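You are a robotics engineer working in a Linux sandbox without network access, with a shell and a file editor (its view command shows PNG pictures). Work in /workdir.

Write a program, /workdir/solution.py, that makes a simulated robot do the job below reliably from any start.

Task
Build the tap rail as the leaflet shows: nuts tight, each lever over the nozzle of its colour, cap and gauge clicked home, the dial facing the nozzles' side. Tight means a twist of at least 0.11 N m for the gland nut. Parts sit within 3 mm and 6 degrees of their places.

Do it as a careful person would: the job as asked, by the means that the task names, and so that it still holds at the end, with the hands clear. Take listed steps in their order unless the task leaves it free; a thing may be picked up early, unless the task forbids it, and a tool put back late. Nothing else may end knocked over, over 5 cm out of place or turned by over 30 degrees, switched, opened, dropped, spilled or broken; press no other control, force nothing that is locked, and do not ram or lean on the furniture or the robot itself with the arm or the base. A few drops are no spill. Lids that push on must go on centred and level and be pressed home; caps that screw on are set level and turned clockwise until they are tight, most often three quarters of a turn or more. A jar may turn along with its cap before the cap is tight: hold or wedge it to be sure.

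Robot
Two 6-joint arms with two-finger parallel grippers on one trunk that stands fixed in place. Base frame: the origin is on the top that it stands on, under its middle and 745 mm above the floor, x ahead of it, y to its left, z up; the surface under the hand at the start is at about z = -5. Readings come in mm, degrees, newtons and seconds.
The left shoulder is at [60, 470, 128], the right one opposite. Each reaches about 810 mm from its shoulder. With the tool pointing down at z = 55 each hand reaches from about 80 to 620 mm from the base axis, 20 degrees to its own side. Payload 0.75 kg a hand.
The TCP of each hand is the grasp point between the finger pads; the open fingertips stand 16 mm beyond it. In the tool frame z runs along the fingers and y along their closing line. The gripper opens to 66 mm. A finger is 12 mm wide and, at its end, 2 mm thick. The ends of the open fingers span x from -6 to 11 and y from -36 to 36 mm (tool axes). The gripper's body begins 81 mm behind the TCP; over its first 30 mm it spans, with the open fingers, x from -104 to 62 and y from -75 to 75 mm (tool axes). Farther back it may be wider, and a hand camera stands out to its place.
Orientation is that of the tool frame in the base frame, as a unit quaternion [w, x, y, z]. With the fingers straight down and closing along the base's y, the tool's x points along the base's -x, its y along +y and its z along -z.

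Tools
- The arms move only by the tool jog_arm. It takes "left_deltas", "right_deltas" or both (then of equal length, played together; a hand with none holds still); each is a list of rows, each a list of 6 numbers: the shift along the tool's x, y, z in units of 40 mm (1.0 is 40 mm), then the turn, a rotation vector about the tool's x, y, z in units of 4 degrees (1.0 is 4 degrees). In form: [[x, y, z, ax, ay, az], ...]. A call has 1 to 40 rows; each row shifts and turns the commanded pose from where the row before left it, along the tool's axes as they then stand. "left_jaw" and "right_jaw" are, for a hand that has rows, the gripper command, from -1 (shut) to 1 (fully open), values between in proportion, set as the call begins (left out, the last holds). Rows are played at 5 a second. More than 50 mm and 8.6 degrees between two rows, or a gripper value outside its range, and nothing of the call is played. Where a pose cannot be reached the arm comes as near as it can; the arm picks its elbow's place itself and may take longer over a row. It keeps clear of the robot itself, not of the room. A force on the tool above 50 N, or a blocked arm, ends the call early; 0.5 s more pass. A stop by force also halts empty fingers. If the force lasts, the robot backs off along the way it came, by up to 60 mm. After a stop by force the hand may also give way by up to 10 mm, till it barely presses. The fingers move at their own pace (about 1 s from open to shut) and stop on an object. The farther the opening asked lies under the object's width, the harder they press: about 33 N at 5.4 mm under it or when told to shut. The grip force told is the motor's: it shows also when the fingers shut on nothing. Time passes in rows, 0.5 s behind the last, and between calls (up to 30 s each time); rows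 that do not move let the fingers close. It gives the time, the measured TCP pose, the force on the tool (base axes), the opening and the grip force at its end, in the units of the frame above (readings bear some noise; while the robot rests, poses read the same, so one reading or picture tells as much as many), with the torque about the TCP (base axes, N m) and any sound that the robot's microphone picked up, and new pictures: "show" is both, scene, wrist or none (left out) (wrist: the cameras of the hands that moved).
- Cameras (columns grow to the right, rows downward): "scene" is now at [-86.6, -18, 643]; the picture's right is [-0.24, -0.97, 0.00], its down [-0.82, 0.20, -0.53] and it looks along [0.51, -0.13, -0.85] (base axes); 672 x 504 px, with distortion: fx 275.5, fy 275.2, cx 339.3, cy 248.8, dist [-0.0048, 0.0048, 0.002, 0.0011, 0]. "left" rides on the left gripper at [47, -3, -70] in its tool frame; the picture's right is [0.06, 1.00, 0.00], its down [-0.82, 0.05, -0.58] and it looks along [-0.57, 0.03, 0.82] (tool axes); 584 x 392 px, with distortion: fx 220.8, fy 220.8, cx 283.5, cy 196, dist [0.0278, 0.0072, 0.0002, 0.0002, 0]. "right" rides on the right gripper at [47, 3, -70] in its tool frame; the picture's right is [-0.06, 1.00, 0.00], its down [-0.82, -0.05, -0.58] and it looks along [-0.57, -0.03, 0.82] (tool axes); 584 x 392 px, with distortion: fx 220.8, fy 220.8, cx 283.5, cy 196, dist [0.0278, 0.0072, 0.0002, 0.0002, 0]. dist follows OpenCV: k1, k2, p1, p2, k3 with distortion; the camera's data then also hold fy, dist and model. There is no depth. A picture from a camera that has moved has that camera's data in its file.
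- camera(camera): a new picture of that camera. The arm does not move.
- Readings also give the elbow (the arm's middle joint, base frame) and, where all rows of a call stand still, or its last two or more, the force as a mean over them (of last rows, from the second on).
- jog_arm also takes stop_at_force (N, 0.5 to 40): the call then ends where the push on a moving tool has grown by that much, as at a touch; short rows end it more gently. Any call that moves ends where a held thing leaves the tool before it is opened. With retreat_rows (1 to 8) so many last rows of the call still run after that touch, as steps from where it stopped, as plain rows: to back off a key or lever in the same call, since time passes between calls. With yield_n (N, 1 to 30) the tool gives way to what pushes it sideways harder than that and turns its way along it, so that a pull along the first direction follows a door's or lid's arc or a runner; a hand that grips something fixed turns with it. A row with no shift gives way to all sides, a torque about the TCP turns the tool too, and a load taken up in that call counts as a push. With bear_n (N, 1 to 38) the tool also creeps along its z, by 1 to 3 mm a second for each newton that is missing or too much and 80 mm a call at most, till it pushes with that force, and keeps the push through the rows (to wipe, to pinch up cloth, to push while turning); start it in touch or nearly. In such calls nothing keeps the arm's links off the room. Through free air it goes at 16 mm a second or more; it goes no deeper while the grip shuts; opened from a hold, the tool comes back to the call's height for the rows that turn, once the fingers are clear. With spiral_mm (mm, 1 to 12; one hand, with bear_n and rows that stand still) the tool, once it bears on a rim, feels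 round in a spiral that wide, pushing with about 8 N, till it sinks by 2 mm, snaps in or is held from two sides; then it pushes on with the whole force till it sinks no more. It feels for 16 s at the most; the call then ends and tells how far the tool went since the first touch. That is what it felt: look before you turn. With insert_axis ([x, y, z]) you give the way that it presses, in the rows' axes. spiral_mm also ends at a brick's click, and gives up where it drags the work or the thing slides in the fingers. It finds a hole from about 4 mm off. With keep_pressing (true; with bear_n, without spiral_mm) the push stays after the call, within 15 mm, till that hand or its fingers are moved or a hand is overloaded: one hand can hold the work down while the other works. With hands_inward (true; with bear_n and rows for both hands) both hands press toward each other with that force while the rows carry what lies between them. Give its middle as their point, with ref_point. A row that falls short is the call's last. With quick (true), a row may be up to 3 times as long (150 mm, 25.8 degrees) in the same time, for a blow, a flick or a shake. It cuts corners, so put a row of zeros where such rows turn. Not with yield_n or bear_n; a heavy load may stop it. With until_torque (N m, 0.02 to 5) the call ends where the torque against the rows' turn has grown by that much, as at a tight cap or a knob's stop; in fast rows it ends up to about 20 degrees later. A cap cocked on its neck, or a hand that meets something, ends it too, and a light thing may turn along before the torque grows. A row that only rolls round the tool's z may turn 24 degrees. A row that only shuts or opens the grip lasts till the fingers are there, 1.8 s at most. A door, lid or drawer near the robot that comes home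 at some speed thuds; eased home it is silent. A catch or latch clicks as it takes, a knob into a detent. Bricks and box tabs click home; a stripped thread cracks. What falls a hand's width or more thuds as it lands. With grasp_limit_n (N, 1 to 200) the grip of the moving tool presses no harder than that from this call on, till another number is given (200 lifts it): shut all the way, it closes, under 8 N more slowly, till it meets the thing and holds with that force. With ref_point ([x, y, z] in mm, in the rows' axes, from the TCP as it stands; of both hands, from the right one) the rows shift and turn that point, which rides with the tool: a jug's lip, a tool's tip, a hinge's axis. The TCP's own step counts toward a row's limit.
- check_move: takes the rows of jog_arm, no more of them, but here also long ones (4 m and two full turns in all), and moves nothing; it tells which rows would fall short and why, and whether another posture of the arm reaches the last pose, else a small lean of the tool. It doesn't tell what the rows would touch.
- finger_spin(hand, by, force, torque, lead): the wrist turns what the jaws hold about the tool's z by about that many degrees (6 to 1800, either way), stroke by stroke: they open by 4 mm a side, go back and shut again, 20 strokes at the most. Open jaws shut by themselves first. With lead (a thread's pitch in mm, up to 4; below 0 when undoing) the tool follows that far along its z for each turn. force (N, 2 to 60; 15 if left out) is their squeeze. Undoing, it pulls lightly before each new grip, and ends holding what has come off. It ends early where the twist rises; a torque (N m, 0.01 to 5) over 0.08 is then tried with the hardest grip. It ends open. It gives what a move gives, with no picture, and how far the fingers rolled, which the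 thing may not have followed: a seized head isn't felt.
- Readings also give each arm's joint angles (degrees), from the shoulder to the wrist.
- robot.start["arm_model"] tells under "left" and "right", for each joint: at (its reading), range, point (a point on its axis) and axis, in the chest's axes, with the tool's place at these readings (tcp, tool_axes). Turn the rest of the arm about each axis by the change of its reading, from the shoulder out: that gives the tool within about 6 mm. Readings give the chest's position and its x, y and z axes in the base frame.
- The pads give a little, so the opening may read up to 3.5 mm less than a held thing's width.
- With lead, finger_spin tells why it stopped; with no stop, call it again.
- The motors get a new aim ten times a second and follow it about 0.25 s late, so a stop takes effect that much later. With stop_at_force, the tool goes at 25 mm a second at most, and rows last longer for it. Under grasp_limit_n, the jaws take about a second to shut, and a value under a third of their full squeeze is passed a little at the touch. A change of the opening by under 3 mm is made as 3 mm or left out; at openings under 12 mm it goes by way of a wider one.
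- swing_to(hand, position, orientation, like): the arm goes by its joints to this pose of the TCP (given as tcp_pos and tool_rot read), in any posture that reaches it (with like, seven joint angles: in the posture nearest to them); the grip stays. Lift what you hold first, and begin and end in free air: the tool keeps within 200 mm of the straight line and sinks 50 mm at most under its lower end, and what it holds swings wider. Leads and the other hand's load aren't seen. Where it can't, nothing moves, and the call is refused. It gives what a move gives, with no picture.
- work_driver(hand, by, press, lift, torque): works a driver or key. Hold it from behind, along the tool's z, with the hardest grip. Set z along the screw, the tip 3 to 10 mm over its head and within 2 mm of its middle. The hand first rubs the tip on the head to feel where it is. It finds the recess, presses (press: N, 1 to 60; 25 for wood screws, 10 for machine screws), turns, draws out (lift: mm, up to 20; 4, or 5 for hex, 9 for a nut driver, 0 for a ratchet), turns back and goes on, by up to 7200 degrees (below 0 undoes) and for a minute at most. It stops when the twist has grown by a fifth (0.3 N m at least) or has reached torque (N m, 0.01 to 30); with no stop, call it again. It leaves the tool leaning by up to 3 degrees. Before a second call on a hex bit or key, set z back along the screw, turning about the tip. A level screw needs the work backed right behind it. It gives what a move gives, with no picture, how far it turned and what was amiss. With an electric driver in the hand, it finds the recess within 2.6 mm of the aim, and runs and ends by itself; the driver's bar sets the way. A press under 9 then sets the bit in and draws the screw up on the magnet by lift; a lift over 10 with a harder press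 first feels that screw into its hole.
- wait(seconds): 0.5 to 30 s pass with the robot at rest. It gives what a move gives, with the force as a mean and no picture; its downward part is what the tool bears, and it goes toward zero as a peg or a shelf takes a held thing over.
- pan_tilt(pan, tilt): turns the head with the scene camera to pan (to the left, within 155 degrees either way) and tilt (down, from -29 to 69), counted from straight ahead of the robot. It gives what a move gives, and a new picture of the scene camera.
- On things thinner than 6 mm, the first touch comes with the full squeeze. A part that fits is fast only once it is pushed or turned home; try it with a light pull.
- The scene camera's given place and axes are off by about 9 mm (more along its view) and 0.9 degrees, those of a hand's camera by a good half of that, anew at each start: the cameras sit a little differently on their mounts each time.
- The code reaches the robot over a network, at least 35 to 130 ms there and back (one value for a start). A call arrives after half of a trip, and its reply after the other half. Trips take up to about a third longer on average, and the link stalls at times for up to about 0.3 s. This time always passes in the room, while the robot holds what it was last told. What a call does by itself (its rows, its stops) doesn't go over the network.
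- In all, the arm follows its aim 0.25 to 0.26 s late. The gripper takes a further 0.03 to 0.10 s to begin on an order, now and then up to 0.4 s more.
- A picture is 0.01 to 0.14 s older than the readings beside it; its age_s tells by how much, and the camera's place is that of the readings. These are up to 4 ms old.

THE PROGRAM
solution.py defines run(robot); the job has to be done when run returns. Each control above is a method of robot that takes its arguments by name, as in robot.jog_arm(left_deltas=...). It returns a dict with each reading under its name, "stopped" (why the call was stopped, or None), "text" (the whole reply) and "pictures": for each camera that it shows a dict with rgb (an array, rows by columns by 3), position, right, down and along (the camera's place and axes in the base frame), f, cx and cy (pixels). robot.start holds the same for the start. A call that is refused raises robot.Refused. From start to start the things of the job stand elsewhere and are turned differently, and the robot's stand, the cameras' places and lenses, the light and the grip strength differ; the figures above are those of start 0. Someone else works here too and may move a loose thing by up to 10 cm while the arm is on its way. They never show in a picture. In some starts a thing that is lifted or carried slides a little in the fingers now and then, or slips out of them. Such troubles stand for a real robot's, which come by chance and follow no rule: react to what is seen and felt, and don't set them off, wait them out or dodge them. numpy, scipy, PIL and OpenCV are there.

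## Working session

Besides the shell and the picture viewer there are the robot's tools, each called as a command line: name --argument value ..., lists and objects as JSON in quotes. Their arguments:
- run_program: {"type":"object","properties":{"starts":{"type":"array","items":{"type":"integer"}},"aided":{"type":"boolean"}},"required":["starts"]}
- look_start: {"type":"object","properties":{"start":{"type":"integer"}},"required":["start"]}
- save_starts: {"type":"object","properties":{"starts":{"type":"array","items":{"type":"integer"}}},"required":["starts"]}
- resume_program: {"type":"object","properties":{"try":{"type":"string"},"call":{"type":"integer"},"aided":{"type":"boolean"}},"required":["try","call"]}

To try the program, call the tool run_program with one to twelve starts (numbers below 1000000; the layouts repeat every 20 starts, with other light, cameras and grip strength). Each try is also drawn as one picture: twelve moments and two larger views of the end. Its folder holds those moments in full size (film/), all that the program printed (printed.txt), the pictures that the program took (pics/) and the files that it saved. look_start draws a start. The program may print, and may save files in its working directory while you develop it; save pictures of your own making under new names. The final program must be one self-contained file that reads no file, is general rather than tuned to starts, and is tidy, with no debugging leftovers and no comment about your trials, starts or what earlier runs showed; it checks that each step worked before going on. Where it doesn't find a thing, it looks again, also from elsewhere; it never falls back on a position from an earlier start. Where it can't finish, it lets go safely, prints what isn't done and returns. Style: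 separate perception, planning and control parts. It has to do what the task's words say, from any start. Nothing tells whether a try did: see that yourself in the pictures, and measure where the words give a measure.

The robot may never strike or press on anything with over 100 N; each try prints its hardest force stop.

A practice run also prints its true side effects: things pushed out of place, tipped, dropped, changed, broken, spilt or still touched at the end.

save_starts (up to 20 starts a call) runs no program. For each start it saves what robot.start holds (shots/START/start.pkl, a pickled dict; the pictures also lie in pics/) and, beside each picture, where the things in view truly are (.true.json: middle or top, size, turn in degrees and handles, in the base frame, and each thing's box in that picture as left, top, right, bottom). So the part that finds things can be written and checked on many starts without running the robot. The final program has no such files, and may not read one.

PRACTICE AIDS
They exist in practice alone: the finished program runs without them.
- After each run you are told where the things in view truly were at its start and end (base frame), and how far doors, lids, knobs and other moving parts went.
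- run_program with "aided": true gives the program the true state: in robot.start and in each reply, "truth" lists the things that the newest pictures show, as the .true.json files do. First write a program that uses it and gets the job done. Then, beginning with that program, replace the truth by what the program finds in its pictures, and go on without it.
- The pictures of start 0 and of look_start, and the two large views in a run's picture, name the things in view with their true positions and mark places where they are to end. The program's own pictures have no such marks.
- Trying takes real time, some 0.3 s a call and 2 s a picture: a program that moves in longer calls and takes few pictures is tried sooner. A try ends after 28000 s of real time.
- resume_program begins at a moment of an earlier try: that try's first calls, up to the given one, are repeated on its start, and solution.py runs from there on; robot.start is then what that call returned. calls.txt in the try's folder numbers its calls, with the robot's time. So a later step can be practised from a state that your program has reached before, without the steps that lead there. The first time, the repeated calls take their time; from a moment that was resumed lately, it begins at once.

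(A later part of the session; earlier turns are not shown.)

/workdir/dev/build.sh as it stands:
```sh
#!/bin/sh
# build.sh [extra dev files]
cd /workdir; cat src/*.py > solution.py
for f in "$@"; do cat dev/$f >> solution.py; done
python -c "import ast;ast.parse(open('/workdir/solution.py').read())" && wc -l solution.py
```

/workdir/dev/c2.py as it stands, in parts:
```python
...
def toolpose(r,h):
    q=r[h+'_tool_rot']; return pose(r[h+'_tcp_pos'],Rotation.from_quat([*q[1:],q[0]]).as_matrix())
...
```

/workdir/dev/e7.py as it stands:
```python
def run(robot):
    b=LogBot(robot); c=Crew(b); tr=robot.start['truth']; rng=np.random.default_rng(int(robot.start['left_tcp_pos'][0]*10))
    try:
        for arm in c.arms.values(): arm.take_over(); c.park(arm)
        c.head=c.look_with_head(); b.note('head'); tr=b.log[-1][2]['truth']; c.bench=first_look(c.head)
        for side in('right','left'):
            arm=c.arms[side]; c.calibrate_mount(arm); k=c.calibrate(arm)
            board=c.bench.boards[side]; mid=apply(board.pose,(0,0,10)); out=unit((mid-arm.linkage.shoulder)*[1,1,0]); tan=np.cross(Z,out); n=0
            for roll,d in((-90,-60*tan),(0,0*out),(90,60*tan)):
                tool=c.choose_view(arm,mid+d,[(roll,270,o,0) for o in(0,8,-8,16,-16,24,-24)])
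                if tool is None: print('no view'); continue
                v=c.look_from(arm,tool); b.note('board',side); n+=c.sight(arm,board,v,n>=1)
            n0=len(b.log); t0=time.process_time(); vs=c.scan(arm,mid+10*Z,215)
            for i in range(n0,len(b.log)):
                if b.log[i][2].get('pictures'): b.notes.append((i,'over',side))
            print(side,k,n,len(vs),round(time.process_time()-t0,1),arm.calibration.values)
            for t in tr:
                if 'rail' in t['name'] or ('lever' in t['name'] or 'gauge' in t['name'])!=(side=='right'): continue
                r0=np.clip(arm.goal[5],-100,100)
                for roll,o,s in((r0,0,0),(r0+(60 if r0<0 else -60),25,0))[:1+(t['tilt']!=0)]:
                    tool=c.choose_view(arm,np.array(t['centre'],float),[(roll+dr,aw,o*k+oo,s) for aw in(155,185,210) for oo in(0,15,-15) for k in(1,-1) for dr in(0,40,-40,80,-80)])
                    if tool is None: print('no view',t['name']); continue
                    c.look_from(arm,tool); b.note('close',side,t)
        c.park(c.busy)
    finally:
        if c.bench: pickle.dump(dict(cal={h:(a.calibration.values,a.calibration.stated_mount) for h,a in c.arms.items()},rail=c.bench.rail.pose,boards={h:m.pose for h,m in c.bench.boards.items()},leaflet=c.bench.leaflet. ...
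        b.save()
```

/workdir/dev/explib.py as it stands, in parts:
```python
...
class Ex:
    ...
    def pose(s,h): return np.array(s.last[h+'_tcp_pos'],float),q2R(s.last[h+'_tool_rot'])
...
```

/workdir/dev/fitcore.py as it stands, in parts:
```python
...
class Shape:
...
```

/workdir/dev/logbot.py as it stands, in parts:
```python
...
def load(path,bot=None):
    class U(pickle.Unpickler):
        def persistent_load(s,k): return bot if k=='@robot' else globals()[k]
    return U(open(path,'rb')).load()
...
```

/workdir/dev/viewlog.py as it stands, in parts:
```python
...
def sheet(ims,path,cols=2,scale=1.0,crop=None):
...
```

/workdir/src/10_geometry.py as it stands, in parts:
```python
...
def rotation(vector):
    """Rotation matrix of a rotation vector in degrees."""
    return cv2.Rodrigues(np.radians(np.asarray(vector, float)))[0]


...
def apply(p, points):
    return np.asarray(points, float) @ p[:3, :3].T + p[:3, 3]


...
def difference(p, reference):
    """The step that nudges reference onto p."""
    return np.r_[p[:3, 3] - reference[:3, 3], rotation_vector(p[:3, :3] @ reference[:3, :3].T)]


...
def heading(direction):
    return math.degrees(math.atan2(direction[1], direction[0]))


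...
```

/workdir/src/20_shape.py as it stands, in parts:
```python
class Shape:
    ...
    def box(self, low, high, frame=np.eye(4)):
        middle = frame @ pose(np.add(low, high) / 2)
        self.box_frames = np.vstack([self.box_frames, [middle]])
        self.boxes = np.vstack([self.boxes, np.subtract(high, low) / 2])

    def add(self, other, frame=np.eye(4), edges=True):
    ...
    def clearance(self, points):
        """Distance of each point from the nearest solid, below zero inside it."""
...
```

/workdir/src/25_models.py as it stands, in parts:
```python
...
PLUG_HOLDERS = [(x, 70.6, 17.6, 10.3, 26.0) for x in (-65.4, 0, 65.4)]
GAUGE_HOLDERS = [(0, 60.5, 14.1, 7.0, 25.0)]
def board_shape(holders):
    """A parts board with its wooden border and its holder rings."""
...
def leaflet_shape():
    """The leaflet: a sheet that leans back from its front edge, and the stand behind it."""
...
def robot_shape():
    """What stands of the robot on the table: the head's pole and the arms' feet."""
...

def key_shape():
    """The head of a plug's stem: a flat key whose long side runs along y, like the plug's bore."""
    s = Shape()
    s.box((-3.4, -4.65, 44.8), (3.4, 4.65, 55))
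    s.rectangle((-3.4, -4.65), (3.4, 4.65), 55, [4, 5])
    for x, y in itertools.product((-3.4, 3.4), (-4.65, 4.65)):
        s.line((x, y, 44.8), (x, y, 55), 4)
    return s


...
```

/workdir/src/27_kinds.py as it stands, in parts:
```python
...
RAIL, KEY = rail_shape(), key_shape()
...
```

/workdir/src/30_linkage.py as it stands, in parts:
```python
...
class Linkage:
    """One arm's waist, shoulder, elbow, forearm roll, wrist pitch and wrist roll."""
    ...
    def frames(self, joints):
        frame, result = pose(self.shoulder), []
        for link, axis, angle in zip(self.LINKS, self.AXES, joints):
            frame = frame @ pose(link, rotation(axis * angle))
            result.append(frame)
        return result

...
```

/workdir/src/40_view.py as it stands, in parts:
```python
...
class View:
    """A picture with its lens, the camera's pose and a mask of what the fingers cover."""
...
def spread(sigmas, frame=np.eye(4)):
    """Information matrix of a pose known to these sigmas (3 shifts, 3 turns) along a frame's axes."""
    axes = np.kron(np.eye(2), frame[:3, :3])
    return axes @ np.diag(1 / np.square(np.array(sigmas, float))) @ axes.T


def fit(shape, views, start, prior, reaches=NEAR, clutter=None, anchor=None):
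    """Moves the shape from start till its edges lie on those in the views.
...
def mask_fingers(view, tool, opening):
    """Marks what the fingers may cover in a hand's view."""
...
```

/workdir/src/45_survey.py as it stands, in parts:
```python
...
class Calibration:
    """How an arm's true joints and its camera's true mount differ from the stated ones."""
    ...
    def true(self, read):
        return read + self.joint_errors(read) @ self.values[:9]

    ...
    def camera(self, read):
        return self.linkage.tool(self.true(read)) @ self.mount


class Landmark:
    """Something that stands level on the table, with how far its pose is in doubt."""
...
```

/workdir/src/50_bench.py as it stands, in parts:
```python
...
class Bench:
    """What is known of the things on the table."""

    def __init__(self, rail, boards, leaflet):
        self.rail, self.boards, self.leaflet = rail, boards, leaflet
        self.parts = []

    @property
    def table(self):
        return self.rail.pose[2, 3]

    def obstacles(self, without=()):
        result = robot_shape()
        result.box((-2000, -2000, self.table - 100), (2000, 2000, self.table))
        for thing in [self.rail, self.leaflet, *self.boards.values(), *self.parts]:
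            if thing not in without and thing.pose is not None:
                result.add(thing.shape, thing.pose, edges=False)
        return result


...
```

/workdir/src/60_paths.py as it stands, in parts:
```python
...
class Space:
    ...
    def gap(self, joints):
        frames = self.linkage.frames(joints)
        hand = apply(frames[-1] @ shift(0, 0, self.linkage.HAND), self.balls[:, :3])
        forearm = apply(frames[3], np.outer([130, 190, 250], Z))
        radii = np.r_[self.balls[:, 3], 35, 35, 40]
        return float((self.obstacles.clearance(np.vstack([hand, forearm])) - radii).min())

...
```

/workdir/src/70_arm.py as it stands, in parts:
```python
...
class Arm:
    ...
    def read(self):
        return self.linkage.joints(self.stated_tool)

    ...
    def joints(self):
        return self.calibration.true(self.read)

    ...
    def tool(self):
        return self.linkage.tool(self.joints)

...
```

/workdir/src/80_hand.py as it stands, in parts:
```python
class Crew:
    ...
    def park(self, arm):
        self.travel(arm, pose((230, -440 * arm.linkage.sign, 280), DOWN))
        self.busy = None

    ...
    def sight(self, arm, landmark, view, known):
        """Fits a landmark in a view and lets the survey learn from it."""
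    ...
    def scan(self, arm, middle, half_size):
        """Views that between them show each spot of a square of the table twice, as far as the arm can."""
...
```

View /workdir/v/a.png

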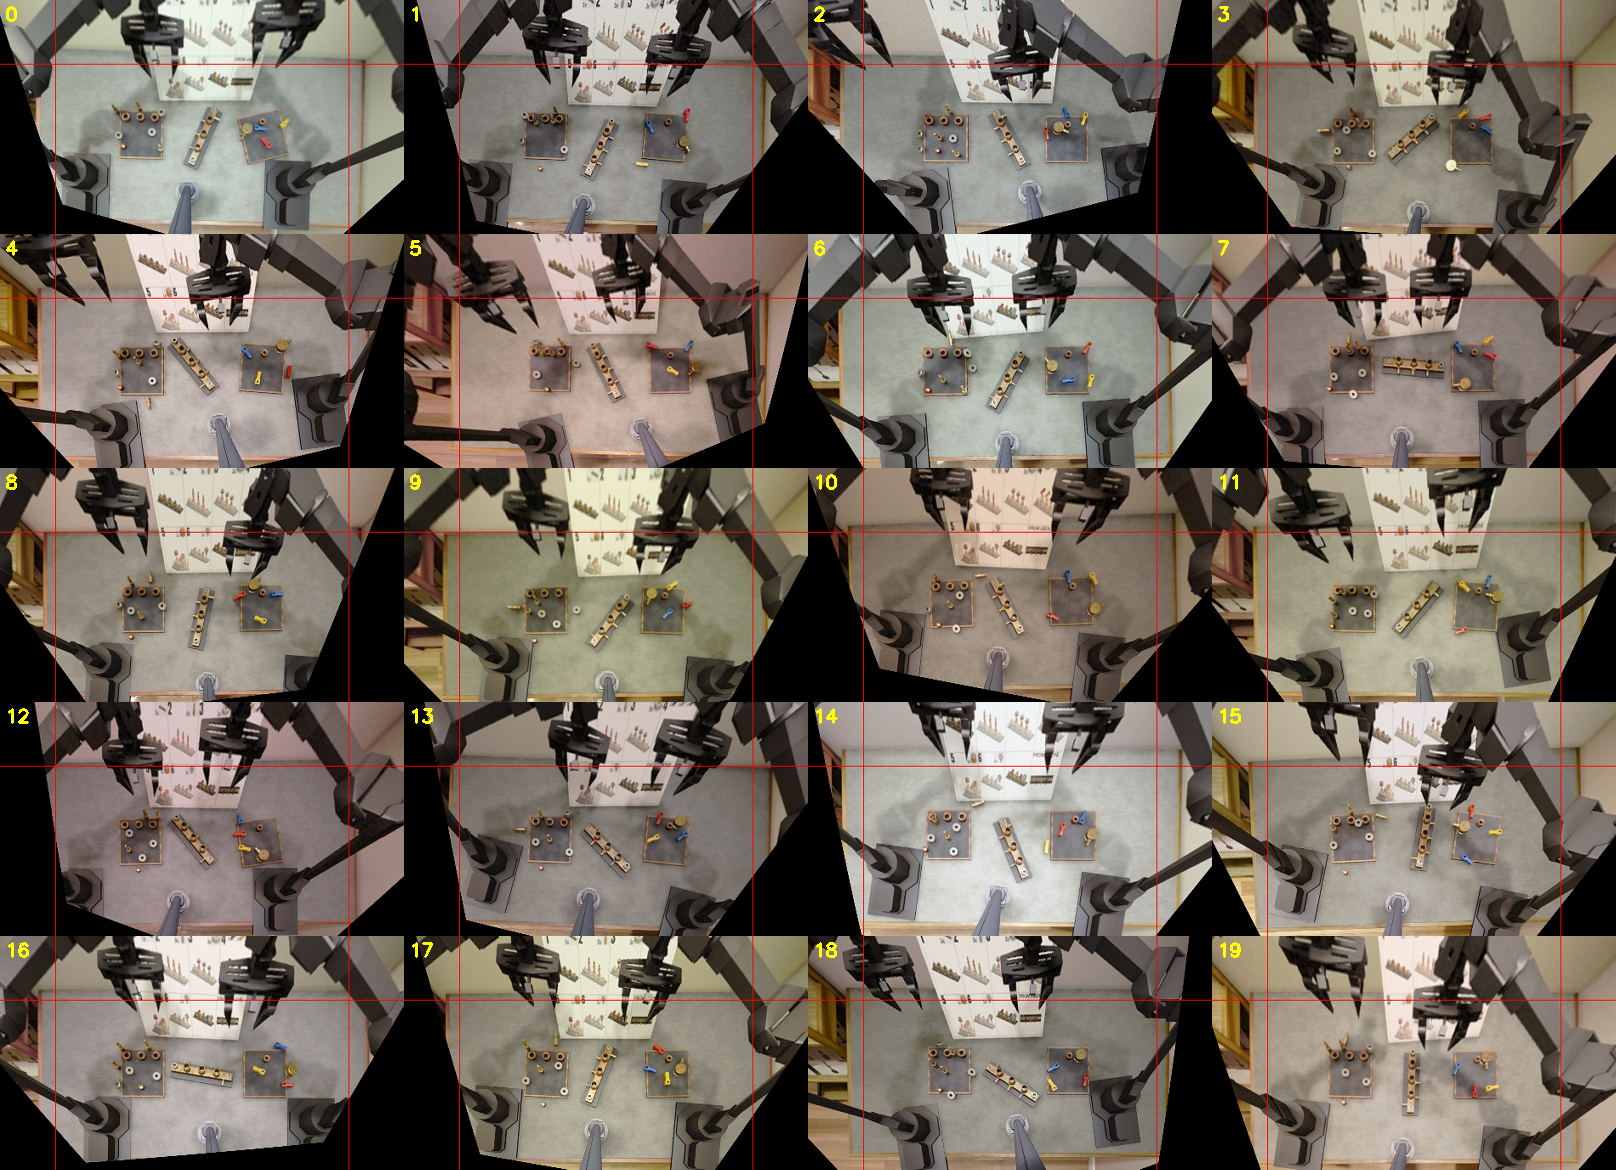

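```bash
cd /workdir; python - <<'E'
s=open('src/50_bench.py').read()
s=s.replace('''    def obstacles(self, without=()):
        result = robot_shape()
        result.box((-2000, -2000, self.table - 100), (2000, 2000, self.table))
''','''    @property
    def frame(self):
        """The middle of the work place, between the boards, with y toward the left one."""
        left, right = (self.boards[side].pose[:3, 3] for side in ("left", "right"))
        return pose((left + right) / 2, rotation(Z * (heading(left - right) - 90)))

    def obstacles(self, without=()):
        result = robot_shape().add(room_shape(), self.frame)
''')
open('src/50_bench.py','w').write(s)
s=open('src/25_models.py').read()
s=s.replace('''def key_shape''','''def room_shape():
    """The table under the middle of the work place, and the bounds that the arms stay within."""
    s = Shape()
    s.box((-1000, -1000, -100), (1000, 1000, 0))
    s.box((345, -1000, 0), (1000, 1000, 1000))
    for y in (-1000, 710):
        s.box((-1000, y, 0), (1000, y + 290, 1000))
    return s


def key_shape''')
open('src/25_models.py','w').write(s)
s=open('src/60_paths.py').read()
s=s.replace('''        radii = np.r_[self.balls[:, 3], 35, 35, 40]
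        return float((self.obstacles.clearance(np.vstack([hand, forearm])) - radii).min())''','''        elbow = apply(frames[1], (0, 0, 300))
        radii = np.r_[self.balls[:, 3], 35, 35, 40, 25]
        return float((self.obstacles.clearance(np.vstack([hand, forearm, elbow])) - radii).min())''')
open('src/60_paths.py','w').write(s)
s=open('src/80_hand.py').read()
s=s.replace("(230, -440 * arm.linkage.sign, 280)","(255, -405 * arm.linkage.sign, 280)")
open('src/80_hand.py','w').write(s)
s=open('dev/e7.py').read()
s=s.replace("for roll,d in((-90,-60*tan),(0,0*out),(90,60*tan)):","for roll,d in((0,0*out),):").replace("c.scan(arm,mid+10*Z,215)","c.scan(arm,mid+10*Z,200)")
open('dev/e7.py','w').write(s)
E
cat > dev/ds.py <<'E'
from c2 import *
def loadlog(d):
    L=pickle.load(open(d+'/log.pkl','rb'))
    for n,k,r in L:
        for p in r.get('pictures',{}).values():
            if np.ndim(p['rgb'])<3: p['rgb']=cv2.imdecode(p['rgb'],1)
    return L
class DS:
    def __init__(s,d):
        if not d.startswith('/'): d=sorted(glob.glob(f'/workdir/runs/{d}'))[-1]
        s.L=loadlog(d); s.N=pickle.load(open(d+'/notes.pkl','rb')); s.S=pickle.load(open(d+'/state.pkl','rb'))
        s.cal={}
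        for h,(v,m) in s.S['cal'].items():
            c=Calibration(Linkage(h),m); c.values=v; s.cal[h]=c
        s.truth=s.S['truth']; M=lambda sh,p:Landmark(sh,p,[1]*4)
        s.bench=Bench(M(RAIL,s.S['rail']),{h:M(board_shape(k),s.S['boards'][h]) for h,k in(('left',PLUG_HOLDERS),('right',GAUGE_HOLDERS))},M(leaflet_shape(),s.S['leaflet']))
    def view(s,i,h=None):
        r=s.L[i][2]; h=h or list(r['pictures'])[0]
        if h=='scene': return View(r['pictures'][h])
        c=s.cal[h]; q=c.linkage.joints(toolpose(r,h)); v=View(r['pictures'][h],c.camera(q)); v.tool=c.linkage.tool(c.true(q)); v.opening=r[h+'_gripper_width']; mask_fingers(v,v.tool,v.opening); return v
    def views(s,kind,side=None): return [(n,s.view(n[0])) for n in s.N if n[1]==kind and (side is None or n[2]==side)]
    def board_truth(s,side):
        return [t for t in s.truth if 'board' in t['name'] and (t['centre'][1]>0)==(side=='left')][0]
def truthpose(t): return pose(t['centre'][:2]+[t['foot_top_z'][0]],rotation(Z*t['yaw']))
E
cd dev; cat > t.py <<'E'
from ds import *
for r in ('020_start1','020_start4','020_start6'):
  d=DS(r); ims=[]
  for n,v in d.views('over'):
    b=d.bench.boards[n[2]]; f=fit(b.shape,[v],b.pose,spread([3,3,3,.5,.5,.5])); print(n,round(f.support,2),round(f.length),difference(f.pose,b.pose)); ims.append((n[0],v.rgb))
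sheet(ims,'/workdir/v/a.png',4,.75)
E
python t.py
```

```text
(19, 'over', 'right') 0.93 475 [-0.24  0.53 -1.21 -0.18 -0.27 -0.05]
(20, 'over', 'right') 0.84 811 [ 0.17  0.14 -0.87  0.17  0.05 -0.05]
(21, 'over', 'right') 0.8 546 [ 0.08 -0.43 -0.88  0.09 -0.13 -0.11]
(22, 'over', 'right') 0.79 793 [ 0.34  0.32  0.98 -0.18 -0.12 -0.1 ]
(23, 'over', 'right') 0.88 933 [ 0.8   0.35 -0.49  0.02 -0.18 -0.06]
(24, 'over', 'right') 0.87 439 [-0.91 -0.33 -0.73 -0.52  0.01 -0.03]
(25, 'over', 'right') 0.86 646 [-0.67 -0.32 -0.18 -0.29  0.11 -0.26]
(46, 'over', 'left') 0.82 760 [-0.37  0.04 -0.02  0.17  0.29  0.  ]
(47, 'over', 'left') 0.76 762 [ 0.24  0.64  1.66  0.06  0.22 -0.06]
(48, 'over', 'left') 0.86 1173 [ 0.65 -0.47 -0.75  0.08 -0.13 -0.06]
(49, 'over', 'left') 0.9 449 [-0.34  1.35 -2.53  0.19  0.15 -0.13]
(50, 'over', 'left') 0.77 806 [-1.29  1.45 -0.64  0.15  0.37 -0.11]
(51, 'over', 'left') 0.84 1189 [-0.45 -0.48 -0.22 -0.1   0.32 -0.01]
(52, 'over', 'left') 0.84 919 [ 0.31 -1.13  0.24  0.12 -0.    0.02]
(19, 'over', 'right') 0.91 607 [ 0.03 -1.22 -0.48 -0.16  0.08  0.18]
(20, 'over', 'right') 0.88 687 [ 0.22 -0.52 -0.53 -0.28 -0.33  0.07]
(21, 'over', 'right') 0.82 870 [ 0.27  0.06 -0.13 -0.08 -0.24 -0.11]
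(22, 'over', 'right') 0.9 882 [-0.36  0.48  0.29 -0.   -0.01  0.02]
(23, 'over', 'right') 0.85 693 [-0.18  0.68 -0.57  0.17  0.09  0.09]
(24, 'over', 'right') 0.83 712 [-0.03 -0.12 -0.59  0.11 -0.2   0.12]
(25, 'over', 'right') 0.83 579 [-0.4  -0.5  -0.16  0.15  0.17 -0.04]
(26, 'over', 'right') 0.0 0 [0. 0. 0. 0. 0. 0.]
(47, 'over', 'left') 0.86 560 [ 0.89 -1.86 -0.51  0.16  0.24  0.04]
(48, 'over', 'left') 0.9 1000 [-1.39  2.01 -1.09 -0.    0.4  -0.12]
(49, 'over', 'left') 0.97 535 [ 1.09  0.89 -0.69  0.25 -0.07 -0.32]
(50, 'over', 'left') 0.87 869 [-0.77 -2.26  1.99  0.04  0.05 -0.09]
(51, 'over', 'left') 0.84 1051 [ 0.62 -1.44  0.01 -0.07  0.03 -0.16]
(52, 'over', 'left') 0.89 1115 [ 0.63 -0.2  -0.49  0.12 -0.14 -0.04]
(53, 'over', 'left') 0.85 694 [-3.49  2.1  -1.8  -0.04 -0.09 -0.2 ]
(19, 'over', 'right') 0.77 716 [ 0.44  0.24  0.84  0.44  0.19 -0.01]
(20, 'over', 'right') 0.82 435 [-0.14 -0.99 -0.04 -0.36 -0.13 -0.1 ]
(21, 'over', 'right') 0.75 561 [ 0.75 -0.45  2.82  0.31  0.04  0.13]
(22, 'over', 'right') 0.84 255 [-0.94 -0.61 -0.71  0.01  0.07  0.04]
(23, 'over', 'right') 0.85 575 [-0.53 -0.15 -0.87 -0.05 -0.06  0.06]
(24, 'over', 'right') 0.86 835 [ 0.25 -0.3  -0.78 -0.11 -0.43 -0.05]
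(25, 'over', 'right') 0.82 890 [ 0.53 -0.67 -0.42 -0.11 -0.2  -0.04]
(26, 'over', 'right') 0.79 631 [-1.2   0.06  2.42 -0.39 -0.62  0.13]
(46, 'over', 'left') 0.92 841 [-0.35 -0.39 -0.45 -0.04 -0.15  0.06]
(47, 'over', 'left') 0.0 0 [0. 0. 0. 0. 0. 0.]
(48, 'over', 'left') 0.94 1123 [ 0.12  0.36 -0.96  0.38 -0.26  0.08]
(49, 'over', 'left') 0.88 1052 [ 0.8  -0.7   0.35  0.08  0.01  0.09]
(50, 'over', 'left') 0.93 825 [-1.92  0.32 -1.06  0.01  0.04 -0.09]
(51, 'over', 'left') 0.87 617 [ 0.14 -0.56 -0.3  -0.04 -0.32 -0.1 ]
(52, 'over', 'left') 0.9 315 [ 0.71 -1.08 -0.43  0.05 -0.01  0.05]
(53, 'over', 'left') 0.86 789 [ 0.24 -0.52  0.87 -0.09 -0.1  -0.09]
```

View /workdir/v/a.png

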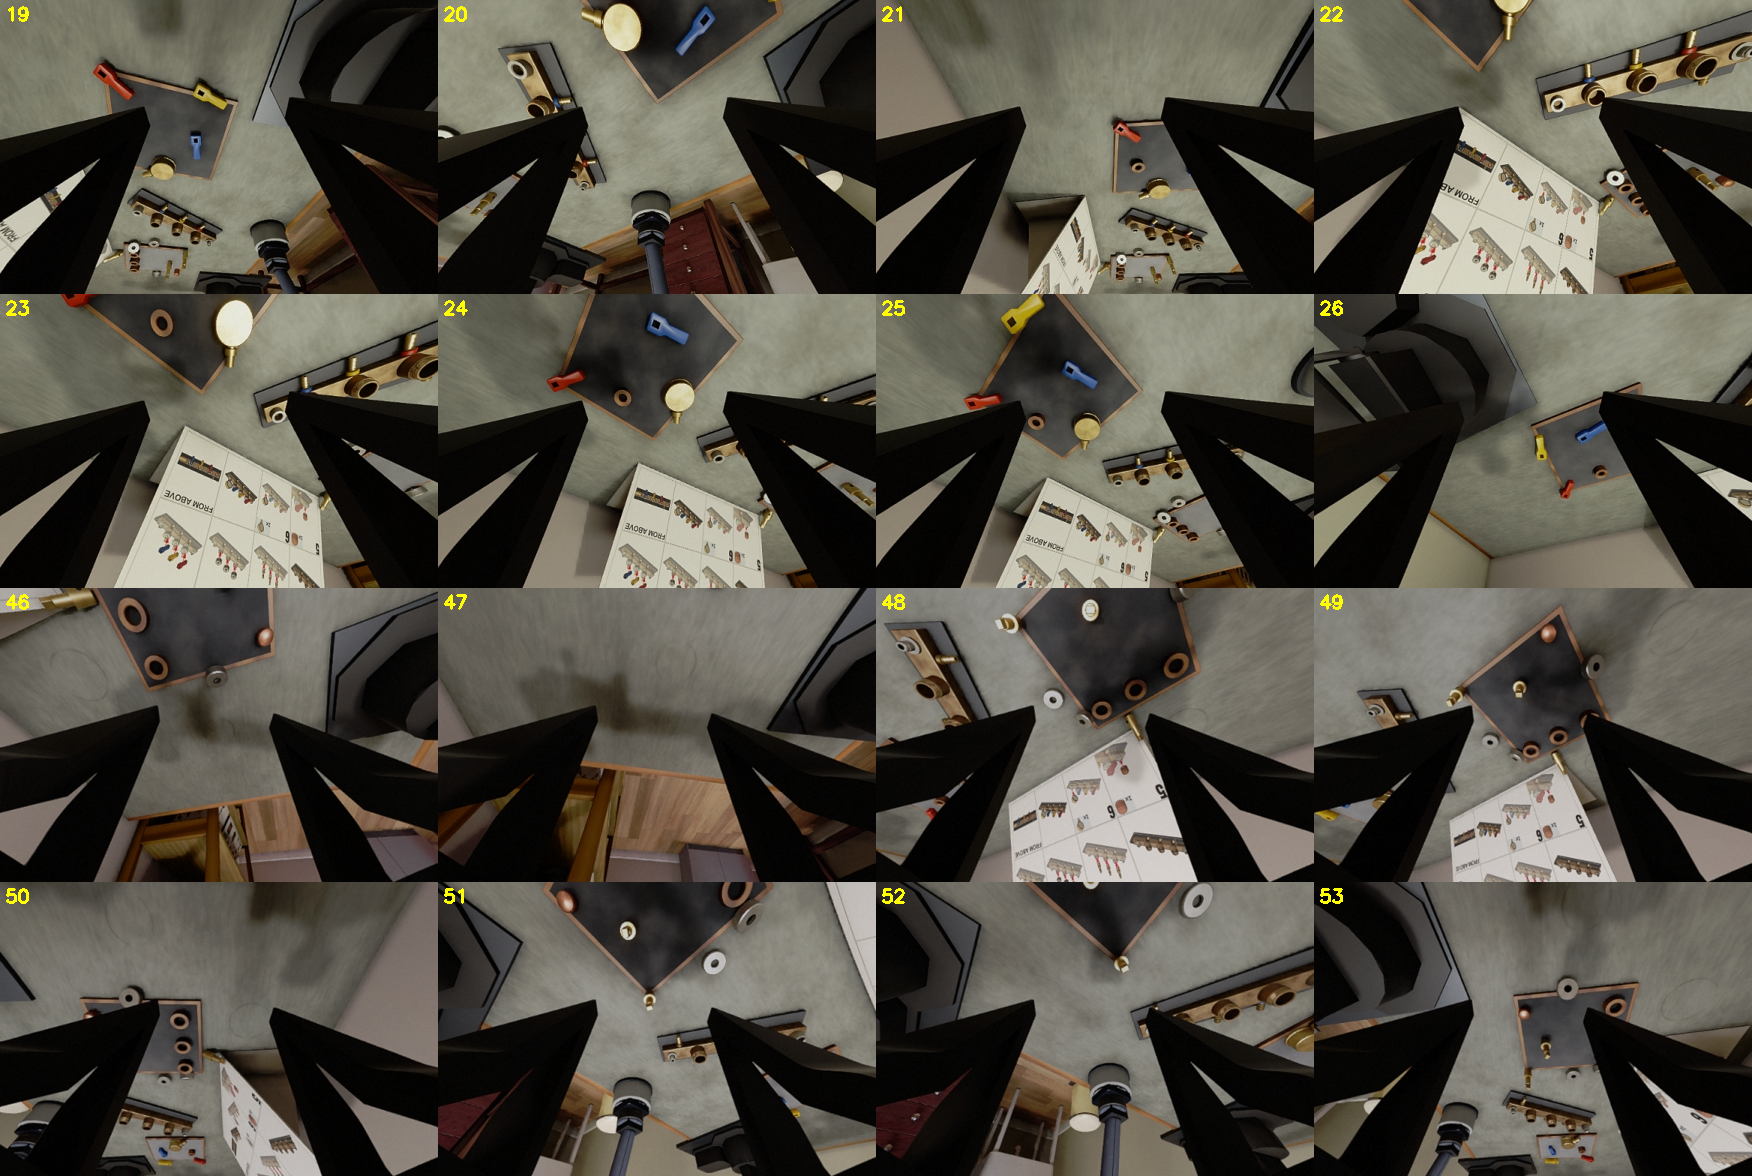

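```bash
cd /workdir; python - <<'E'
s=open('dev/e7.py').read()
s=s.replace("""                if b.log[i][2].get('pictures'): b.notes.append((i,'over',side))""","""                if b.log[i][2].get('pictures'):
                    b.notes.append((i,'over',side)); keep=c.link.reading; c.link.reading=b.log[i][2]; n+=c.sight(arm,board,arm.view(b.log[i][2]['pictures'][side]),n>=1); c.link.reading=keep""").replace(",arm.calibration.values)\n",")\n")
open('dev/e7.py','w').write(s)
E
sh dev/build.sh logbot.py e7.py
```

```text
1312 solution.py
```

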